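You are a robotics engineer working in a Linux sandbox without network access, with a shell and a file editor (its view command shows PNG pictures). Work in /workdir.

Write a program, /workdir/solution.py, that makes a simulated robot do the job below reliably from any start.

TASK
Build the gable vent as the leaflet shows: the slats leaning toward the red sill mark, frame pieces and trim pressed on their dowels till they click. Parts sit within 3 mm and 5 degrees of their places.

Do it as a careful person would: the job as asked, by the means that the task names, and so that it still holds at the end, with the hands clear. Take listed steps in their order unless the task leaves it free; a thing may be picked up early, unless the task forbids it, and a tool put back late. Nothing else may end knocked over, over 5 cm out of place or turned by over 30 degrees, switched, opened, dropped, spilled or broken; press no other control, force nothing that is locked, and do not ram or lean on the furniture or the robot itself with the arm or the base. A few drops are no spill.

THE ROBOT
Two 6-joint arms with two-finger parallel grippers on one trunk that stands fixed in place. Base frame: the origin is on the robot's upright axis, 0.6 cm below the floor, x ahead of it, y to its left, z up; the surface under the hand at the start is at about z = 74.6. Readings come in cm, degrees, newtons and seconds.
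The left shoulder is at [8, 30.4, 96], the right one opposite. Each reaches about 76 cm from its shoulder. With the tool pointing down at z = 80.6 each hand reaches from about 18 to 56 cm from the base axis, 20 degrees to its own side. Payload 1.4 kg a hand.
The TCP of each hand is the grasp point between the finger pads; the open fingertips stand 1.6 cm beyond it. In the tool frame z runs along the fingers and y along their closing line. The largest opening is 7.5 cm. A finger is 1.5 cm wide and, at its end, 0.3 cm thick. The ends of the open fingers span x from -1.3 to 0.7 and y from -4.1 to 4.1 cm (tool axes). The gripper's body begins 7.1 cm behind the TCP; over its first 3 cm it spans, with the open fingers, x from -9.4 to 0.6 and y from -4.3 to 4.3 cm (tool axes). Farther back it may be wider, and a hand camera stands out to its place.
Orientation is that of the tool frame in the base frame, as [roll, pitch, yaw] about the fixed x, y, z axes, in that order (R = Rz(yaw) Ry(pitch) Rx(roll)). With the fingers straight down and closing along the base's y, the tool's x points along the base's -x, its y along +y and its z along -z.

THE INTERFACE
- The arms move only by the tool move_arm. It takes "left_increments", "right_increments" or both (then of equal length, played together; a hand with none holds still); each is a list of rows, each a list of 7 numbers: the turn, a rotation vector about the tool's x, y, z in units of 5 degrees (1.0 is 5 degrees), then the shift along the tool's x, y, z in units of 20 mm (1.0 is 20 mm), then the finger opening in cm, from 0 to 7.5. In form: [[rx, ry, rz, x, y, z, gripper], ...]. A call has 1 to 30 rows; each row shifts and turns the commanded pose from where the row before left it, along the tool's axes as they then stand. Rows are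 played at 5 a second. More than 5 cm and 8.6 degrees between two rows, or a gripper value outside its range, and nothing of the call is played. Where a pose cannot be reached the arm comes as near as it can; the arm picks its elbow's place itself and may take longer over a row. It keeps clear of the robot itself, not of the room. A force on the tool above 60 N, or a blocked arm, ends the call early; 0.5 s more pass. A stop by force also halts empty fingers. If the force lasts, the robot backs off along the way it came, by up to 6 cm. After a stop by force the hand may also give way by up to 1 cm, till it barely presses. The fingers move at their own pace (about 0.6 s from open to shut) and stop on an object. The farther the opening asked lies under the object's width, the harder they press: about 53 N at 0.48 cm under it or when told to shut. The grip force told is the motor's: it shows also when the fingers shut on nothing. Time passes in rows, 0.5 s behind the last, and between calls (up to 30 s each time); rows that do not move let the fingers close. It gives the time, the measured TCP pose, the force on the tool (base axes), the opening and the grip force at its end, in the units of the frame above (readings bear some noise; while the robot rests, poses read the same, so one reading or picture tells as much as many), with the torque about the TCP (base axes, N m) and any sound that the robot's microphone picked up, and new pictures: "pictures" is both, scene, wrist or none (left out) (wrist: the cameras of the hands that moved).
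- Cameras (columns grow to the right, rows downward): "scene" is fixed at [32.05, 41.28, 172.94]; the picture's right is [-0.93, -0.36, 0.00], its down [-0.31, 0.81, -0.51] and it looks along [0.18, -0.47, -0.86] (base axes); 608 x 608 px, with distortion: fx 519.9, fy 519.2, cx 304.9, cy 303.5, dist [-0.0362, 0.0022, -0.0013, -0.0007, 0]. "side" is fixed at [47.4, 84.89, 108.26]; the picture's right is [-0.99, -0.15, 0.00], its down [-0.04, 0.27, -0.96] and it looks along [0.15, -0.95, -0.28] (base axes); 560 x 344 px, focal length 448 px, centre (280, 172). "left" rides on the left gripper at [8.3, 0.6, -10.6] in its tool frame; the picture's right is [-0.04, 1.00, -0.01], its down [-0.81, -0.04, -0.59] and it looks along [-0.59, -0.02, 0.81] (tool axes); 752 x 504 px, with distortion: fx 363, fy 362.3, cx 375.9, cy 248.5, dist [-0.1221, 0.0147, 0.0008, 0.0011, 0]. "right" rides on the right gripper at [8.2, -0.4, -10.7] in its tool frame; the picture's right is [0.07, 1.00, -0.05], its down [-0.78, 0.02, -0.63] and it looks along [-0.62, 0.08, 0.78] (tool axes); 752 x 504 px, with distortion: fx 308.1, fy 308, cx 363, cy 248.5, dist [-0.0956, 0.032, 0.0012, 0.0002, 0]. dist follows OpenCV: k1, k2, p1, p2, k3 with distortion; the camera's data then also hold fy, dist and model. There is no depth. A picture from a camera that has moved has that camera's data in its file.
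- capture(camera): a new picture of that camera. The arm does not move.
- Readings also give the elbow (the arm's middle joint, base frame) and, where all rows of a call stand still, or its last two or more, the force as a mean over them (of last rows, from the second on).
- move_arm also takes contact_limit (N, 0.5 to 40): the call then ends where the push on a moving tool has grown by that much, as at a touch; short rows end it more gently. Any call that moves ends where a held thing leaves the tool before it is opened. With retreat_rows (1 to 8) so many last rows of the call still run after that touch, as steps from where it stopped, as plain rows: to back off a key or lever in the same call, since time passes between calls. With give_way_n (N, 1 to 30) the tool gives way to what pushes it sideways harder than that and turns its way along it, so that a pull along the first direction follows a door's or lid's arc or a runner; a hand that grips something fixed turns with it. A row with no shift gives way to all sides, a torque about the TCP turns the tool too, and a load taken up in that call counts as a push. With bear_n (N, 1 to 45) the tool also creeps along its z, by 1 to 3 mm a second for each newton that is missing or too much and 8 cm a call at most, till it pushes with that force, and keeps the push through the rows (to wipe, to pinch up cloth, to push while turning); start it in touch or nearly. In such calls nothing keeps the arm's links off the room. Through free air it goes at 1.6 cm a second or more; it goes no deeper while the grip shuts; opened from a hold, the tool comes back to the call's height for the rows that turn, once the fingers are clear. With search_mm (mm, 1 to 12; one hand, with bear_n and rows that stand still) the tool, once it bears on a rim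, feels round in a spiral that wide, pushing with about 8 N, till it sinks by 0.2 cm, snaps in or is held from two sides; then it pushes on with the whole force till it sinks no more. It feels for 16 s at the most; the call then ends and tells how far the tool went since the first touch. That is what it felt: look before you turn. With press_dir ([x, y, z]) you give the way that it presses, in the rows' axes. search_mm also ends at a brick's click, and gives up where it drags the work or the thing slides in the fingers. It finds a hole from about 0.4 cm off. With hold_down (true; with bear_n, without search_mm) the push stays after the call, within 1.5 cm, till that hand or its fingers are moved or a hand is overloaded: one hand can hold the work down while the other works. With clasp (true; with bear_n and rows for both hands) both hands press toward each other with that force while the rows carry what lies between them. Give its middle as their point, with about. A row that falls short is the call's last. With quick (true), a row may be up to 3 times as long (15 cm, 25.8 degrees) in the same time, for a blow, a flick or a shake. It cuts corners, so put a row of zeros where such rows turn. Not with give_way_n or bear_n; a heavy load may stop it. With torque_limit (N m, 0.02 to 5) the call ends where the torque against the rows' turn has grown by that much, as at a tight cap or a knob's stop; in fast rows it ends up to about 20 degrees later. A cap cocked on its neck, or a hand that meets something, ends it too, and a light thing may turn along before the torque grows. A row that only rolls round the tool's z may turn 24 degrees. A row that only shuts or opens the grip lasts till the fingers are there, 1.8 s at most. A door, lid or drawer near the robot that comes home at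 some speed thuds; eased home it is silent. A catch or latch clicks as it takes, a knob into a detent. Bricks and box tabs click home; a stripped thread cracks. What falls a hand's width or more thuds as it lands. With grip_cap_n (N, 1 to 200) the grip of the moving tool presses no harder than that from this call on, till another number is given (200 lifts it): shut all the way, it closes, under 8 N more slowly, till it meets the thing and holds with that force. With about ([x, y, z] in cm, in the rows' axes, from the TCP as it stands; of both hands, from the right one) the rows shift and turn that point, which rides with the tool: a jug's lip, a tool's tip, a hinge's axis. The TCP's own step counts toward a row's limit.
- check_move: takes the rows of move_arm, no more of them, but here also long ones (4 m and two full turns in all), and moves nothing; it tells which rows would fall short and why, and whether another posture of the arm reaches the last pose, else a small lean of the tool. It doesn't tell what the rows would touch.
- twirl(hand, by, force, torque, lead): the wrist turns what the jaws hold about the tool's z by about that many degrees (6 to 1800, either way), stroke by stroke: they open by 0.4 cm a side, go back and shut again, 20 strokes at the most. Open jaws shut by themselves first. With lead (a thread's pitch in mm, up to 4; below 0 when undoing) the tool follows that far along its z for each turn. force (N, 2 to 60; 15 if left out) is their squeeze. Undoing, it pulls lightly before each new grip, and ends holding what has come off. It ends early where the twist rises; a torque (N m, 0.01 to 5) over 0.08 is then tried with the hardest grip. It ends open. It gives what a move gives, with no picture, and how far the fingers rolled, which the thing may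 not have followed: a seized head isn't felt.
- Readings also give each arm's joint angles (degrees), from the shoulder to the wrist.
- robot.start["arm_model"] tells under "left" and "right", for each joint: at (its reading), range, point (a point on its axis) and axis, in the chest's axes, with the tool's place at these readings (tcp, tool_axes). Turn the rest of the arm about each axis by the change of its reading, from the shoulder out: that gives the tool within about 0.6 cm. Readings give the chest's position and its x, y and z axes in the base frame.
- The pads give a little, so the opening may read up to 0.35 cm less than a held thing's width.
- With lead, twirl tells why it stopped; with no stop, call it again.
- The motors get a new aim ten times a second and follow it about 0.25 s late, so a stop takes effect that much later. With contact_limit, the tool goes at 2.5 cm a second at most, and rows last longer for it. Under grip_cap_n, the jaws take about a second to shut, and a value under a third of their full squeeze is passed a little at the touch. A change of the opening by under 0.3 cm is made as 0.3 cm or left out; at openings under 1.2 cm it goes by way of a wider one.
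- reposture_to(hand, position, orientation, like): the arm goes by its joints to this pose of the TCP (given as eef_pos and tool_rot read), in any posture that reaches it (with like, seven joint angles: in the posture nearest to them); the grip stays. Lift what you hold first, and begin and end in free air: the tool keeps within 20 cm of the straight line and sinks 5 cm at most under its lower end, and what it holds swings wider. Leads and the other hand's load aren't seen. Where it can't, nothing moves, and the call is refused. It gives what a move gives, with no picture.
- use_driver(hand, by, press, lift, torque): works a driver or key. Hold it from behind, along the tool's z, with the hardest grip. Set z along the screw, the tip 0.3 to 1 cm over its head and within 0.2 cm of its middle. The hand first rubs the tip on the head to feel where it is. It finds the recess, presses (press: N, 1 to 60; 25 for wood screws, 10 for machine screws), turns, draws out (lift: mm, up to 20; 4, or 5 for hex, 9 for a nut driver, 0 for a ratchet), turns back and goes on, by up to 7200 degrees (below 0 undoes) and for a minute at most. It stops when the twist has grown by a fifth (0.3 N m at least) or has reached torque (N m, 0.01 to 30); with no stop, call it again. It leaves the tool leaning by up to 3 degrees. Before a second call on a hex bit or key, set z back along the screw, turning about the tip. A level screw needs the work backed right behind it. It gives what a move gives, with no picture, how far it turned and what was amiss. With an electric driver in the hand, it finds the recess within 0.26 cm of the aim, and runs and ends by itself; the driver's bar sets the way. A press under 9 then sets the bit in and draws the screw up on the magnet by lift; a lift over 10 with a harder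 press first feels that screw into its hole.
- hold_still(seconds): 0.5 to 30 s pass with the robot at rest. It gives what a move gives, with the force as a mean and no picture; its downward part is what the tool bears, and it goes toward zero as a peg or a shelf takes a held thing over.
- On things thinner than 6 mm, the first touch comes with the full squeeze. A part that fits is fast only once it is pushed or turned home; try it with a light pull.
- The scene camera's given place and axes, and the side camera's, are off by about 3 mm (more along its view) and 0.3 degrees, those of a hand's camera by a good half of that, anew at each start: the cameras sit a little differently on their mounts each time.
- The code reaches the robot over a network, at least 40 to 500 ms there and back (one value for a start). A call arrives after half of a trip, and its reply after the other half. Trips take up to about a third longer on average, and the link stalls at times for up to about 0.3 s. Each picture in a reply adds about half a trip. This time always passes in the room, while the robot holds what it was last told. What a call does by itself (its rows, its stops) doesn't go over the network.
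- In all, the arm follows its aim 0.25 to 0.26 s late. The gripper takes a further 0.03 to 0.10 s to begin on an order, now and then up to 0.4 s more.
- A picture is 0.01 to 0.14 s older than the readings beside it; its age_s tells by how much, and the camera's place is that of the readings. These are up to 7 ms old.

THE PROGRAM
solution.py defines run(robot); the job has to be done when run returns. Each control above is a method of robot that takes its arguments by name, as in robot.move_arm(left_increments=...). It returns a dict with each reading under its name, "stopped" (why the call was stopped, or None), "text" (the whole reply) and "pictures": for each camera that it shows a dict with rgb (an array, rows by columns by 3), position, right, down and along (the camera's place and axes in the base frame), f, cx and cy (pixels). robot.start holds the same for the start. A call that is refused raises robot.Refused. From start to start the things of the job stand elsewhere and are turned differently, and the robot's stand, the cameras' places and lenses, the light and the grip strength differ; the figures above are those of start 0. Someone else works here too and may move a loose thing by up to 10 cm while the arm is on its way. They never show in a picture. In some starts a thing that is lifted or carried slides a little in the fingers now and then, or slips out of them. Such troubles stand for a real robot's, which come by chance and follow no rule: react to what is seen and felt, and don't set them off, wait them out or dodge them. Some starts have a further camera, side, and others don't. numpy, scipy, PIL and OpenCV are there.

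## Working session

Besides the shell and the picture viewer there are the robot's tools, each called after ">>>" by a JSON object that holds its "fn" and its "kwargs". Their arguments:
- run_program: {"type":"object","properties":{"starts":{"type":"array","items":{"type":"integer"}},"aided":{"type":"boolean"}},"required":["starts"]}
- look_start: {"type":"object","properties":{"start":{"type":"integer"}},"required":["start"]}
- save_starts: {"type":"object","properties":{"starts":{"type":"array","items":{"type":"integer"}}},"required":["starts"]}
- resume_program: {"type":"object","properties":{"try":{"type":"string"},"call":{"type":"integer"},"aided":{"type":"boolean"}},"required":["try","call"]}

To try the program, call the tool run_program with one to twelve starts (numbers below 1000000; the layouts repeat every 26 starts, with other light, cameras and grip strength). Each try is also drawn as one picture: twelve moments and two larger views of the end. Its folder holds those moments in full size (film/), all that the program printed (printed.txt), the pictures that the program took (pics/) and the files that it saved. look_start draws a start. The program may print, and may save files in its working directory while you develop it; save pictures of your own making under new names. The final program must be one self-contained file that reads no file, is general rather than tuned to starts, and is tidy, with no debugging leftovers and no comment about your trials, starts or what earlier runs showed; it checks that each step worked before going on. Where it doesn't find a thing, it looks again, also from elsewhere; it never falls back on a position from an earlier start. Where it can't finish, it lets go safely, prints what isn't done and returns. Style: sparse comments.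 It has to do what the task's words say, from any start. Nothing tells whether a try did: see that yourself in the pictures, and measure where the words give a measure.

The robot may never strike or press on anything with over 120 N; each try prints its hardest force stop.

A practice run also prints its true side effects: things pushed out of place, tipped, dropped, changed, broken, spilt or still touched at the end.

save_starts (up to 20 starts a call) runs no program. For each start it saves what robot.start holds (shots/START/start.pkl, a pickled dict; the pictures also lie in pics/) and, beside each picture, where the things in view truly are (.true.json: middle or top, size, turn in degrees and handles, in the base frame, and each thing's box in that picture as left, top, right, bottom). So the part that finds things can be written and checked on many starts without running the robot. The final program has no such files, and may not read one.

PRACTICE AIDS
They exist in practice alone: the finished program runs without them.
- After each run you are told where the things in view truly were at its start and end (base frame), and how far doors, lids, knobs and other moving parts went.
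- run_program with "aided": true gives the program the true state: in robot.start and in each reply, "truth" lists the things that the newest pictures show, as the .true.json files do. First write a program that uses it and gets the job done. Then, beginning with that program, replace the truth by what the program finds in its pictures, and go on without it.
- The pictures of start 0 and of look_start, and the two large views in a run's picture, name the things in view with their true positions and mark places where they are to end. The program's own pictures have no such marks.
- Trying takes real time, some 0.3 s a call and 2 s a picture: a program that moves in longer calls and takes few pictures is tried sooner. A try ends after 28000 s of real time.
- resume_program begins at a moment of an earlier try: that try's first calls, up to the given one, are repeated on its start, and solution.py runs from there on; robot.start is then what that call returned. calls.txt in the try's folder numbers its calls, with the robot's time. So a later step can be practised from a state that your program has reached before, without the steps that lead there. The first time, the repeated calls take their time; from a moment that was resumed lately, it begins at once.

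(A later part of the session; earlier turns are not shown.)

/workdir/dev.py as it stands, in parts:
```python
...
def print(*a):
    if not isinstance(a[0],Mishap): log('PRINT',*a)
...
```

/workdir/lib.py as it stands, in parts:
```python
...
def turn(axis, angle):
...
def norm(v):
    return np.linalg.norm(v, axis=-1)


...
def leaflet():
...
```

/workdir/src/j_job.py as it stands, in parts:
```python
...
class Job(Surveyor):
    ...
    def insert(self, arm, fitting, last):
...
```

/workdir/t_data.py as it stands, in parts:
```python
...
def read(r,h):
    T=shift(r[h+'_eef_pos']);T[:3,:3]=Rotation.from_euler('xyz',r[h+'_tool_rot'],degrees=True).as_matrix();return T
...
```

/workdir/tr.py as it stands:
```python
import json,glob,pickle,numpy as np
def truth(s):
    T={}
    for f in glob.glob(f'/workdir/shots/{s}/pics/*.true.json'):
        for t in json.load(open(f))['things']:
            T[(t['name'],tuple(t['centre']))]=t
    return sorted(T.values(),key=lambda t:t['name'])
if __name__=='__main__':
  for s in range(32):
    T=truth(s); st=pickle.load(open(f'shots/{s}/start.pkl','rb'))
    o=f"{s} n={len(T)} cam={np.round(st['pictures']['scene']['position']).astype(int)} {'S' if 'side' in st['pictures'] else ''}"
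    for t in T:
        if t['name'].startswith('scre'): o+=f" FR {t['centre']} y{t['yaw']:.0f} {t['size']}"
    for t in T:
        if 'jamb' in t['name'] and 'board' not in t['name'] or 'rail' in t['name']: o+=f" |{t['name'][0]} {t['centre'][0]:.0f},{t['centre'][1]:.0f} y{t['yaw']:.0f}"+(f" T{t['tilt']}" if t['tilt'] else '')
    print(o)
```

>>> {"fn": "run_program", "kwargs": {"starts": [521,522,524,526,528,530,532,534,538,541]}}

```text
start 521: the program ran to its end; ended at 1622 s after 839 calls; force stops 0; side effects: none; picture: runs/049_start521/film.png
truly, at the start (base frame, cm): screened back frame middle [56.8, 0.7, 75.0], turned -88.0 degrees; cedar slat middle [38.3, -25.8, 77.4], turned 82.0 degrees; cedar slat middle [41.7, -27.2, 77.4], turned 82.0 degrees; cedar slat middle [45.3, -27.7, 77.4], turned 82.0 degrees; cedar slat middle [48.9, -28.3, 77.4], turned 82.0 degrees; cedar slat middle [51.2, -28.5, 77.4], turned 82.0 degrees; left jamb middle [43.3, 27.5, 77.7], turned 96.0 degrees; right jamb middle [41.7, 19.3, 77.7], turned 107.0 degrees; frame rail middle [57.5, -30.7, 77.7], turned 93.0 degrees; frame rail middle [67.0, -26.5, 75.8], turned 37.0 degrees; long trim middle [48.8, 42.8, 75.6], turned -74.0 degrees; long trim middle [45.0, 34.5, 75.6], turned 99.0 degrees; short trim middle [40.4, -42.6, 75.6], turned -157.0 degrees; short trim middle [67.8, -38.3, 75.2], turned 73.0 degrees; jamb board middle [46.6, 32.3, 76.3], turned -73.0 degrees; slat board middle [50.5, -33.2, 76.3], turned -98.0 degrees
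truly, at the end (base frame, cm): screened back frame middle [40.2, -2.2, 75.0], turned -6.0 degrees; cedar slat middle [41.1, 6.0, 77.4], turned -6.0 degrees; cedar slat middle [40.7, 1.9, 77.4], turned -6.0 degrees; cedar slat middle [40.2, -2.2, 77.4], turned 174.0 degrees; cedar slat middle [39.9, -6.3, 77.4], turned 174.0 degrees; cedar slat middle [39.4, -10.4, 77.4], turned 174.0 degrees; left jamb middle [32.0, -1.4, 78.0], turned -6.0 degrees; right jamb middle [48.4, -3.0, 78.0], turned -6.0 degrees; frame rail middle [41.4, 9.7, 78.0], turned 174.0 degrees; frame rail middle [39.0, -14.1, 78.0], turned 174.0 degrees; long trim middle [48.7, -3.0, 80.7], turned 174.0 degrees; long trim middle [31.7, -1.3, 80.7], turned -6.0 degrees; short trim middle [41.4, 9.7, 80.7], turned 174.0 degrees; short trim middle [39.0, -14.1, 80.7], turned 174.0 degrees; slat board middle [46.2, -33.1, 76.3], turned -107.0 degrees; jamb board middle [46.6, 32.3, 76.3], turned -73.0 degrees
no grasp on a short trim
no grasp on a short trim
no grasp on a short trim
no grasp on a short trim
The vent is built.

start 522: the program ran to its end; ended at 1412 s after 848 calls; force stops 0; side effects: none; picture: runs/049_start522/film.png
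truly, at the start (base frame, cm): screened back frame middle [50.3, 6.9, 76.0], turned -6.0 degrees; cedar slat middle [34.6, -23.8, 78.2], turned 98.0 degrees; cedar slat middle [38.1, -23.3, 78.2], turned 98.0 degrees; cedar slat middle [41.6, -22.8, 78.2], turned -81.0 degrees; cedar slat middle [45.1, -22.4, 78.2], turned 98.0 degrees; cedar slat middle [48.5, -21.9, 78.2], turned 98.0 degrees; left jamb middle [31.7, 32.6, 76.9], turned -158.0 degrees; right jamb middle [37.2, 26.8, 78.6], turned 97.0 degrees; frame rail middle [51.9, -21.6, 78.6], turned 94.0 degrees; frame rail middle [56.6, -19.5, 78.6], turned 98.0 degrees; long trim middle [40.2, 45.8, 76.5], turned 88.0 degrees; long trim middle [38.2, 39.6, 76.5], turned 91.0 degrees; short trim middle [38.7, -39.3, 76.5], turned 38.0 degrees; short trim middle [68.4, -32.5, 76.1], turned -177.0 degrees; slat board middle [47.9, -26.5, 77.2], turned -82.0 degrees; jamb board middle [38.8, 36.3, 77.2], turned -89.0 degrees
truly, at the end (base frame, cm): screened back frame middle [40.7, 5.2, 76.0], turned -6.0 degrees; cedar slat middle [41.6, 13.1, 78.3], turned -6.0 degrees; cedar slat middle [41.2, 9.2, 78.3], turned -6.0 degrees; cedar slat middle [40.8, 5.2, 78.3], turned 174.0 degrees; cedar slat middle [40.3, 1.3, 78.3], turned -6.0 degrees; cedar slat middle [39.8, -2.7, 78.3], turned -6.0 degrees; left jamb middle [32.8, 6.1, 78.9], turned -6.0 degrees; right jamb middle [48.6, 4.3, 78.9], turned -7.0 degrees; frame rail middle [42.0, 16.7, 78.9], turned 173.0 degrees; frame rail middle [39.4, -6.3, 78.9], turned -6.0 degrees; long trim middle [48.9, 4.3, 81.4], turned 174.0 degrees; long trim middle [32.5, 6.1, 81.4], turned -7.0 degrees; short trim middle [42.0, 16.7, 81.4], turned -7.0 degrees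; short trim middle [39.4, -6.3, 81.4], turned 174.0 degrees; jamb board middle [38.8, 36.3, 77.2], turned -89.0 degrees; slat board middle [47.9, -26.5, 77.2], turned -82.0 degrees
the fingers didn't get round the rail
the fingers didn't get round the short trim
The vent is built.

start 524: the program ran to its end; ended at 1526 s after 879 calls; force stops 0; side effects: none; picture: runs/049_start524/film.png
truly, at the start (base frame, cm): screened back frame middle [64.6, -2.6, 76.1], turned 172.0 degrees; cedar slat middle [34.1, -28.3, 78.4], turned 90.0 degrees; cedar slat middle [37.7, -28.3, 78.4], turned 90.0 degrees; cedar slat middle [41.4, -28.2, 78.4], turned 90.0 degrees; cedar slat middle [43.5, -30.4, 78.4], turned 91.0 degrees; cedar slat middle [48.6, -28.2, 78.4], turned 90.0 degrees; left jamb middle [52.4, 25.3, 78.7], turned 91.0 degrees; right jamb middle [52.8, 18.5, 78.7], turned 81.0 degrees; frame rail middle [33.2, -44.8, 76.8], turned 67.0 degrees; frame rail middle [65.3, -25.0, 76.5], turned 1.0 degrees; long trim middle [60.5, 42.5, 76.4], turned 60.0 degrees; long trim middle [54.8, 31.3, 76.6], turned 90.0 degrees; short trim middle [44.7, -44.4, 76.6], turned 177.0 degrees; short trim middle [65.9, -41.1, 76.3], turned -12.0 degrees; slat board middle [47.3, -32.8, 77.4], turned -90.0 degrees; jamb board middle [55.0, 27.8, 77.4], turned -95.0 degrees
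truly, at the end (base frame, cm): screened back frame middle [40.6, -1.9, 76.1], turned 172.0 degrees; cedar slat middle [40.0, -6.0, 78.4], turned -8.0 degrees; cedar slat middle [40.6, -1.9, 78.4], turned 172.0 degrees; cedar slat middle [41.6, 6.2, 78.4], turned 172.0 degrees; cedar slat middle [41.2, 2.1, 78.4], turned 172.0 degrees; cedar slat middle [39.4, -10.0, 78.4], turned -8.0 degrees; left jamb middle [48.7, -3.0, 79.0], turned 172.0 degrees; right jamb middle [32.5, -0.8, 79.0], turned 172.0 degrees; frame rail middle [39.0, -13.7, 79.0], turned 172.0 degrees; frame rail middle [42.2, 9.9, 79.0], turned -8.0 degrees; long trim middle [49.0, -3.0, 81.7], turned -8.0 degrees; long trim middle [32.2, -0.7, 81.7], turned -8.0 degrees; short trim middle [39.0, -13.7, 81.7], turned 172.0 degrees; short trim middle [42.2, 9.9, 81.7], turned -8.0 degrees; slat board middle [47.3, -32.8, 77.4], turned -90.0 degrees
no way to hand the left jamb over
The vent is built.

start 526: the program ran to its end; ended at 1991 s after 1056 calls; force stops 0; side effects: none; picture: runs/049_start526/film.png
truly, at the start (base frame, cm): screened back frame middle [53.4, 0.6, 75.9], turned 95.0 degrees; cedar slat middle [35.4, -26.5, 78.3], turned 97.0 degrees; cedar slat middle [39.1, -26.0, 78.3], turned 97.0 degrees; cedar slat middle [42.9, -25.5, 78.3], turned 97.0 degrees; cedar slat middle [46.6, -25.1, 78.3], turned 97.0 degrees; cedar slat middle [50.4, -24.6, 78.3], turned 97.0 degrees; left jamb middle [42.7, 18.1, 78.7], turned -93.0 degrees; right jamb middle [43.2, 23.5, 78.7], turned -85.0 degrees; frame rail middle [54.6, -25.4, 78.7], turned -81.0 degrees; frame rail middle [58.2, -23.2, 78.7], turned 104.0 degrees; long trim middle [42.5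, 40.4, 76.5], turned 94.0 degrees; long trim middle [42.3, 32.0, 76.5], turned -87.0 degrees; short trim middle [51.8, -41.5, 76.5], turned -20.0 degrees; short trim middle [66.8, -34.9, 76.4], turned -7.0 degrees; slat board middle [49.6, -29.5, 77.2], turned -83.0 degrees; jamb board middle [43.8, 29.7, 77.2], turned -86.0 degrees
truly, at the end (base frame, cm): screened back frame middle [40.1, -0.8, 75.9], turned 93.0 degrees; cedar slat middle [31.5, -1.3, 78.4], turned 93.0 degrees; cedar slat middle [35.8, -1.0, 78.4], turned 93.0 degrees; cedar slat middle [44.3, -0.6, 78.4], turned 93.0 degrees; cedar slat middle [48.6, -0.3, 78.4], turned 93.0 degrees; cedar slat middle [40.0, -0.7, 78.4], turned 93.0 degrees; left jamb middle [40.6, -9.3, 79.0], turned 93.0 degrees; right jamb middle [39.6, 7.8, 79.0], turned 93.0 degrees; frame rail middle [27.7, -1.5, 79.0], turned -86.0 degrees; frame rail middle [52.5, -0.1, 79.0], turned -87.0 degrees; long trim middle [39.6, 8.1, 81.7], turned 94.0 degrees; long trim middle [40.6, -9.6, 81.7], turned 93.0 degrees; short trim middle [27.7, -1.5, 81.7], turned 93.0 degrees; short trim middle [52.5, -0.1, 81.7], turned 93.0 degrees; jamb board middle [43.8, 29.7, 77.2], turned -86.0 degrees
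out of the right arm's reach
the short trim slipped out of the fingers
The vent is built.

start 528: the program ran to its end; ended at 1272 s after 752 calls; force stops 0; side effects: none; picture: runs/049_start528/film.png
truly, at the start (base frame, cm): screened back frame middle [58.8, -9.8, 75.8], turned -97.0 degrees; cedar slat middle [28.3, -33.1, 78.2], turned 90.0 degrees; cedar slat middle [32.1, -33.1, 78.2], turned 90.0 degrees; cedar slat middle [35.9, -33.2, 78.2], turned 90.0 degrees; cedar slat middle [39.6, -33.2, 78.2], turned 90.0 degrees; cedar slat middle [43.4, -33.2, 78.2], turned 90.0 degrees; left jamb middle [48.7, 15.3, 78.6], turned -82.0 degrees; right jamb middle [48.4, 23.0, 78.6], turned -85.0 degrees; frame rail middle [59.3, -33.4, 77.7], turned 90.0 degrees; frame rail middle [51.2, -32.6, 76.6], turned 59.0 degrees; long trim middle [48.6, 36.0, 76.4], turned 93.0 degrees; long trim middle [48.3, 29.4, 76.4], turned -86.0 degrees; short trim middle [35.2, -51.2, 76.4], turned 29.0 degrees; short trim middle [46.3, -48.3, 76.4], turned -96.0 degrees; slat board middle [42.0, -38.0, 77.2], turned -90.0 degrees; jamb board middle [49.7, 25.3, 77.2], turned -87.0 degrees
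truly, at the end (base frame, cm): screened back frame middle [43.0, -8.2, 75.8], turned -97.0 degrees; cedar slat middle [51.4, -9.2, 78.3], turned -97.0 degrees; cedar slat middle [47.2, -8.8, 78.3], turned -97.0 degrees; cedar slat middle [43.0, -8.1, 78.3], turned -97.0 degrees; cedar slat middle [38.8, -7.6, 78.3], turned -97.0 degrees; cedar slat middle [34.5, -7.2, 78.3], turned 83.0 degrees; left jamb middle [44.0, 0.2, 78.9], turned -97.0 degrees; right jamb middle [41.9, -16.7, 78.9], turned -97.0 degrees; frame rail middle [55.3, -9.7, 78.9], turned -97.0 degrees; frame rail middle [30.7, -6.7, 78.9], turned 83.0 degrees; long trim middle [44.0, 0.5, 81.6], turned 83.0 degrees; long trim middle [41.9, -17.0, 81.6], turned -97.0 degrees; short trim middle [55.3, -9.7, 81.6], turned -97.0 degrees; short trim middle [30.7, -6.7, 81.6], turned 83.0 degrees; slat board middle [42.0, -38.0, 77.2], turned -90.0 degrees
The vent is built.

start 530: the program ran to its end; ended at 1618 s after 773 calls; force stops 0; side effects: none; picture: runs/049_start530/film.png
truly, at the start (base frame, cm): screened back frame middle [57.0, 8.3, 74.3], turned -81.0 degrees; cedar slat middle [34.8, -24.4, 76.7], turned 102.0 degrees; cedar slat middle [38.5, -23.6, 76.7], turned 102.0 degrees; cedar slat middle [42.1, -22.8, 76.7], turned 102.0 degrees; cedar slat middle [45.7, -22.0, 76.7], turned 102.0 degrees; cedar slat middle [49.4, -21.2, 76.7], turned 102.0 degrees; left jamb middle [45.1, 31.2, 77.0], turned 99.0 degrees; right jamb middle [44.3, 22.5, 77.0], turned 105.0 degrees; frame rail middle [53.0, -19.7, 77.0], turned 92.0 degrees; frame rail middle [64.7, -13.1, 74.8], turned 132.0 degrees; long trim middle [48.2, 47.2, 74.8], turned -69.0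 degrees; long trim middle [44.2, 37.2, 74.8], turned 101.0 degrees; short trim middle [44.0, -39.9, 74.8], turned -128.0 degrees; short trim middle [59.2, -37.3, 74.8], turned 85.0 degrees; slat board middle [49.0, -26.1, 75.6], turned -78.0 degrees; jamb board middle [45.0, 35.0, 75.6], turned -81.0 degrees
truly, at the end (base frame, cm): screened back frame middle [42.7, 4.9, 74.3], turned -65.0 degrees; cedar slat middle [50.3, 8.6, 76.7], turned -65.0 degrees; cedar slat middle [46.5, 6.7, 76.7], turned -65.0 degrees; cedar slat middle [42.6, 5.0, 76.7], turned -65.0 degrees; cedar slat middle [38.8, 3.2, 76.7], turned 115.0 degrees; cedar slat middle [35.1, 1.2, 76.7], turned -65.0 degrees; left jamb middle [39.1, 12.5, 77.3], turned -65.0 degrees; right jamb middle [46.3, -2.7, 77.3], turned -65.0 degrees; frame rail middle [53.7, 10.1, 77.3], turned 115.0 degrees; frame rail middle [31.6, -0.4, 77.3], turned -65.0 degrees; long trim middle [46.4, -3.0, 80.1], turned -65.0 degrees; long trim middle [38.9, 12.7, 80.1], turned 115.0 degrees; short trim middle [53.7, 10.1, 80.1], turned -65.0 degrees; short trim middle [31.6, -0.4, 80.1], turned -65.0 degrees; jamb board middle [45.0, 35.0, 75.6], turned -81.0 degrees
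the rail is the other way up
The vent is built.

start 532: the program ran to its end; ended at 1572 s after 864 calls; force stops 0; side effects: none; picture: runs/049_start532/film.png
truly, at the start (base frame, cm): screened back frame middle [57.0, 0.3, 74.5], turned -81.0 degrees; cedar slat middle [29.7, -25.8, 76.9], turned 90.0 degrees; cedar slat middle [33.3, -25.8, 76.9], turned 90.0 degrees; cedar slat middle [37.0, -25.8, 76.9], turned 90.0 degrees; cedar slat middle [40.7, -25.9, 76.9], turned 90.0 degrees; cedar slat middle [44.3, -25.9, 76.9], turned 90.0 degrees; left jamb middle [51.2, 25.2, 77.2], turned 87.0 degrees; right jamb middle [44.5, 19.6, 77.2], turned 93.0 degrees; frame rail middle [60.4, -23.2, 75.1], turned 14.0 degrees; frame rail middle [56.6, -16.3, 74.9], turned -179.0 degrees; long trim middle [46.9, 40.4, 75.0], turned 93.0 degrees; long trim middle [46.5, 31.6, 75.0], turned -85.0 degrees; short trim middle [34.7, -42.8, 75.0], turned -154.0 degrees; short trim middle [47.5, -41.1, 75.0], turned 42.0 degrees; jamb board middle [51.9, 28.8, 75.8], turned -93.0 degrees; slat board middle [42.9, -30.5, 75.8], turned -91.0 degrees
truly, at the end (base frame, cm): screened back frame middle [41.3, -1.0, 74.5], turned -74.0 degrees; cedar slat middle [49.3, 1.3, 76.9], turned 106.0 degrees; cedar slat middle [45.3, 0.2, 76.9], turned 106.0 degrees; cedar slat middle [41.3, -0.9, 76.9], turned 106.0 degrees; cedar slat middle [37.3, -2.1, 76.9], turned 106.0 degrees; cedar slat middle [33.3, -3.3, 76.9], turned -74.0 degrees; left jamb middle [39.0, 7.0, 77.5], turned -74.0 degrees; right jamb middle [43.6, -9.0, 77.5], turned -74.0 degrees; frame rail middle [52.9, 2.3, 77.5], turned 106.0 degrees; frame rail middle [29.7,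 -4.3, 77.5], turned 106.0 degrees; long trim middle [39.0, 7.3, 80.2], turned 106.0 degrees; long trim middle [43.7, -9.3, 80.2], turned 106.0 degrees; short trim middle [29.7, -4.3, 80.2], turned -74.0 degrees; short trim middle [52.9, 2.3, 80.2], turned 106.0 degrees; slat board middle [42.9, -30.5, 75.8], turned -91.0 degrees
The vent is built.

start 534: the program ran to its end; ended at 1506 s after 769 calls; force stops 0; side effects: none; picture: runs/049_start534/film.png
truly, at the start (base frame, cm): screened back frame middle [60.4, -1.7, 75.9], turned -77.0 degrees; cedar slat middle [37.1, -25.0, 78.2], turned 79.0 degrees; cedar slat middle [40.6, -25.7, 78.2], turned 79.0 degrees; cedar slat middle [44.0, -26.4, 78.2], turned 79.0 degrees; cedar slat middle [47.5, -27.1, 78.2], turned 79.0 degrees; cedar slat middle [50.7, -29.0, 78.2], turned 79.0 degrees; left jamb middle [45.6, 24.5, 78.5], turned -76.0 degrees; right jamb middle [47.5, 18.4, 78.5], turned 102.0 degrees; frame rail middle [55.9, -31.2, 78.5], turned 81.0 degrees; frame rail middle [63.3, -22.8, 76.6], turned -18.0 degrees; long trim middle [44.6, 37.1, 76.4], turned 98.0 degrees; long trim middle [46.1, 31.1, 76.4], turned 100.0 degrees; short trim middle [39.5, -40.1, 76.4], turned 134.0 degrees; short trim middle [60.7, -43.7, 76.4], turned 140.0 degrees; jamb board middle [46.5, 27.1, 77.2], turned -82.0 degrees; slat board middle [48.8, -31.9, 77.2], turned -101.0 degrees
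truly, at the end (base frame, cm): screened back frame middle [43.3, -3.8, 75.9], turned -91.0 degrees; cedar slat middle [51.4, -4.0, 78.2], turned 89.0 degrees; cedar slat middle [47.4, -3.9, 78.2], turned 89.0 degrees; cedar slat middle [43.3, -3.7, 78.2], turned 89.0 degrees; cedar slat middle [39.3, -3.7, 78.2], turned 89.0 degrees; cedar slat middle [35.3, -3.7, 78.2], turned -91.0 degrees; left jamb middle [43.5, 4.2, 78.8], turned -91.0 degrees; right jamb middle [43.1, -11.9, 78.8], turned -91.0 degrees; frame rail middle [55.0, -4.1, 78.8], turned 89.0 degrees; frame rail middle [31.6, -3.6, 78.8], turned -91.0 degrees; long trim middle [43.5, 4.5, 81.4], turned 89.0 degrees; long trim middle [43.1, -12.2, 81.4], turned 89.0 degrees; short trim middle [55.0, -4.1, 81.4], turned 89.0 degrees; short trim middle [31.6, -3.6, 81.4], turned -91.0 degrees; jamb board middle [46.5, 27.1, 77.2], turned -82.0 degrees; slat board middle [48.8, -31.9, 77.2], turned -101.0 degrees
The vent is built.

start 538: the program ran to its end; ended at 1324 s after 783 calls; force stops 0; side effects: none; picture: runs/049_start538/film.png
truly, at the start (base frame, cm): screened back frame middle [53.1, 2.8, 75.6], turned -98.0 degrees; cedar slat middle [34.5, -24.4, 78.0], turned 94.0 degrees; cedar slat middle [38.2, -24.2, 78.0], turned 94.0 degrees; cedar slat middle [42.0, -23.9, 78.0], turned 94.0 degrees; cedar slat middle [45.8, -23.7, 78.0], turned 94.0 degrees; cedar slat middle [49.6, -23.4, 78.0], turned 94.0 degrees; left jamb middle [43.6, 24.8, 78.4], turned 90.0 degrees; right jamb middle [44.4, 29.1, 78.4], turned 87.0 degrees; frame rail middle [54.5, -25.1, 78.4], turned 83.0 degrees; frame rail middle [61.0, -23.1, 78.4], turned 92.0 degrees;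 long trim middle [46.1, 44.6, 76.1], turned 83.0 degrees; long trim middle [44.7, 36.6, 76.1], turned 85.0 degrees; short trim middle [47.7, -40.0, 76.1], turned -2.0 degrees; short trim middle [60.3, -39.0, 76.1], turned 78.0 degrees; slat board middle [48.5, -28.3, 76.9], turned -86.0 degrees; jamb board middle [45.4, 33.9, 76.9], turned -97.0 degrees
truly, at the end (base frame, cm): screened back frame middle [40.6, 2.4, 75.6], turned -67.0 degrees; cedar slat middle [48.5, 5.7, 78.0], turned 113.0 degrees; cedar slat middle [44.5, 4.0, 78.0], turned 113.0 degrees; cedar slat middle [40.6, 2.4, 78.0], turned -67.0 degrees; cedar slat middle [36.6, 0.8, 78.0], turned -67.0 degrees; cedar slat middle [32.7, -0.9, 78.0], turned -67.0 degrees; left jamb middle [37.3, 10.3, 78.7], turned -68.0 degrees; right jamb middle [43.8, -5.6, 78.7], turned -67.0 degrees; frame rail middle [52.1, 7.1, 78.7], turned 113.0 degrees; frame rail middle [29.0, -2.4, 78.7], turned -67.0 degrees; long trim middle [44.0, -5.8, 81.4], turned -68.0 degrees; long trim middle [37.2, 10.6, 81.4], turned 112.0 degrees; short trim middle [52.1, 7.1, 81.4], turned 112.0 degrees; short trim middle [29.0, -2.4, 81.4], turned -68.0 degrees; jamb board middle [45.4, 33.9, 76.9], turned -97.0 degrees; slat board middle [48.5, -28.3, 76.9], turned -86.0 degrees
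the short trim doesn't come free
The vent is built.

start 541: the program ran to its end; ended at 1299 s after 807 calls; force stops 0; side effects: none; picture: runs/049_start541/film.png
truly, at the start (base frame, cm): screened back frame middle [56.5, 0.4, 75.4], turned -90.0 degrees; cedar slat middle [35.2, -25.3, 77.8], turned 92.0 degrees; cedar slat middle [38.9, -25.2, 77.8], turned 92.0 degrees; cedar slat middle [42.5, -25.1, 77.8], turned 92.0 degrees; cedar slat middle [46.2, -25.0, 77.8], turned 92.0 degrees; cedar slat middle [49.8, -24.9, 77.8], turned 92.0 degrees; left jamb middle [48.6, 27.5, 78.1], turned 115.0 degrees; right jamb middle [48.9, 19.2, 78.0], turned 112.0 degrees; frame rail middle [55.4, -25.1, 78.1], turned 97.0 degrees; frame rail middle [65.5, -19.8, 76.0], turned -7.0 degrees; long trim middle [45.1, 43.2, 75.9], turned 97.0 degrees; long trim middle [45.9, 35.3, 75.9], turned 102.0 degrees; short trim middle [38.1, -40.5, 75.9], turned 22.0 degrees; short trim middle [62.6, -41.4, 75.9], turned -164.0 degrees; slat board middle [48.6, -29.5, 76.7], turned -88.0 degrees; jamb board middle [46.8, 32.9, 76.7], turned -83.0 degrees
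truly, at the end (base frame, cm): screened back frame middle [44.0, 2.2, 75.4], turned -68.0 degrees; cedar slat middle [51.7, 5.3, 77.8], turned 112.0 degrees; cedar slat middle [47.9, 3.7, 77.8], turned 112.0 degrees; cedar slat middle [44.0, 2.2, 77.8], turned -68.0 degrees; cedar slat middle [40.2, 0.7, 77.8], turned -68.0 degrees; cedar slat middle [36.4, -0.9, 77.8], turned -68.0 degrees; left jamb middle [41.0, 9.9, 78.4], turned -68.0 degrees; right jamb middle [47.1, -5.5, 78.4], turned -68.0 degrees; frame rail middle [32.9, -2.3, 78.4], turned 112.0 degrees; frame rail middle [55.2, 6.6, 78.4], turned 112.0 degrees; long trim middle [40.9, 10.1, 81.1], turned 112.0 degrees; long trim middle [47.2, -5.8, 81.1], turned -68.0 degrees; short trim middle [55.2, 6.6, 81.1], turned 112.0 degrees; short trim middle [32.9, -2.3, 81.1], turned -68.0 degrees; jamb board middle [46.8, 32.9, 76.7], turned -83.0 degrees; slat board middle [48.5, -29.5, 76.7], turned -88.0 degrees
The vent is built.
```

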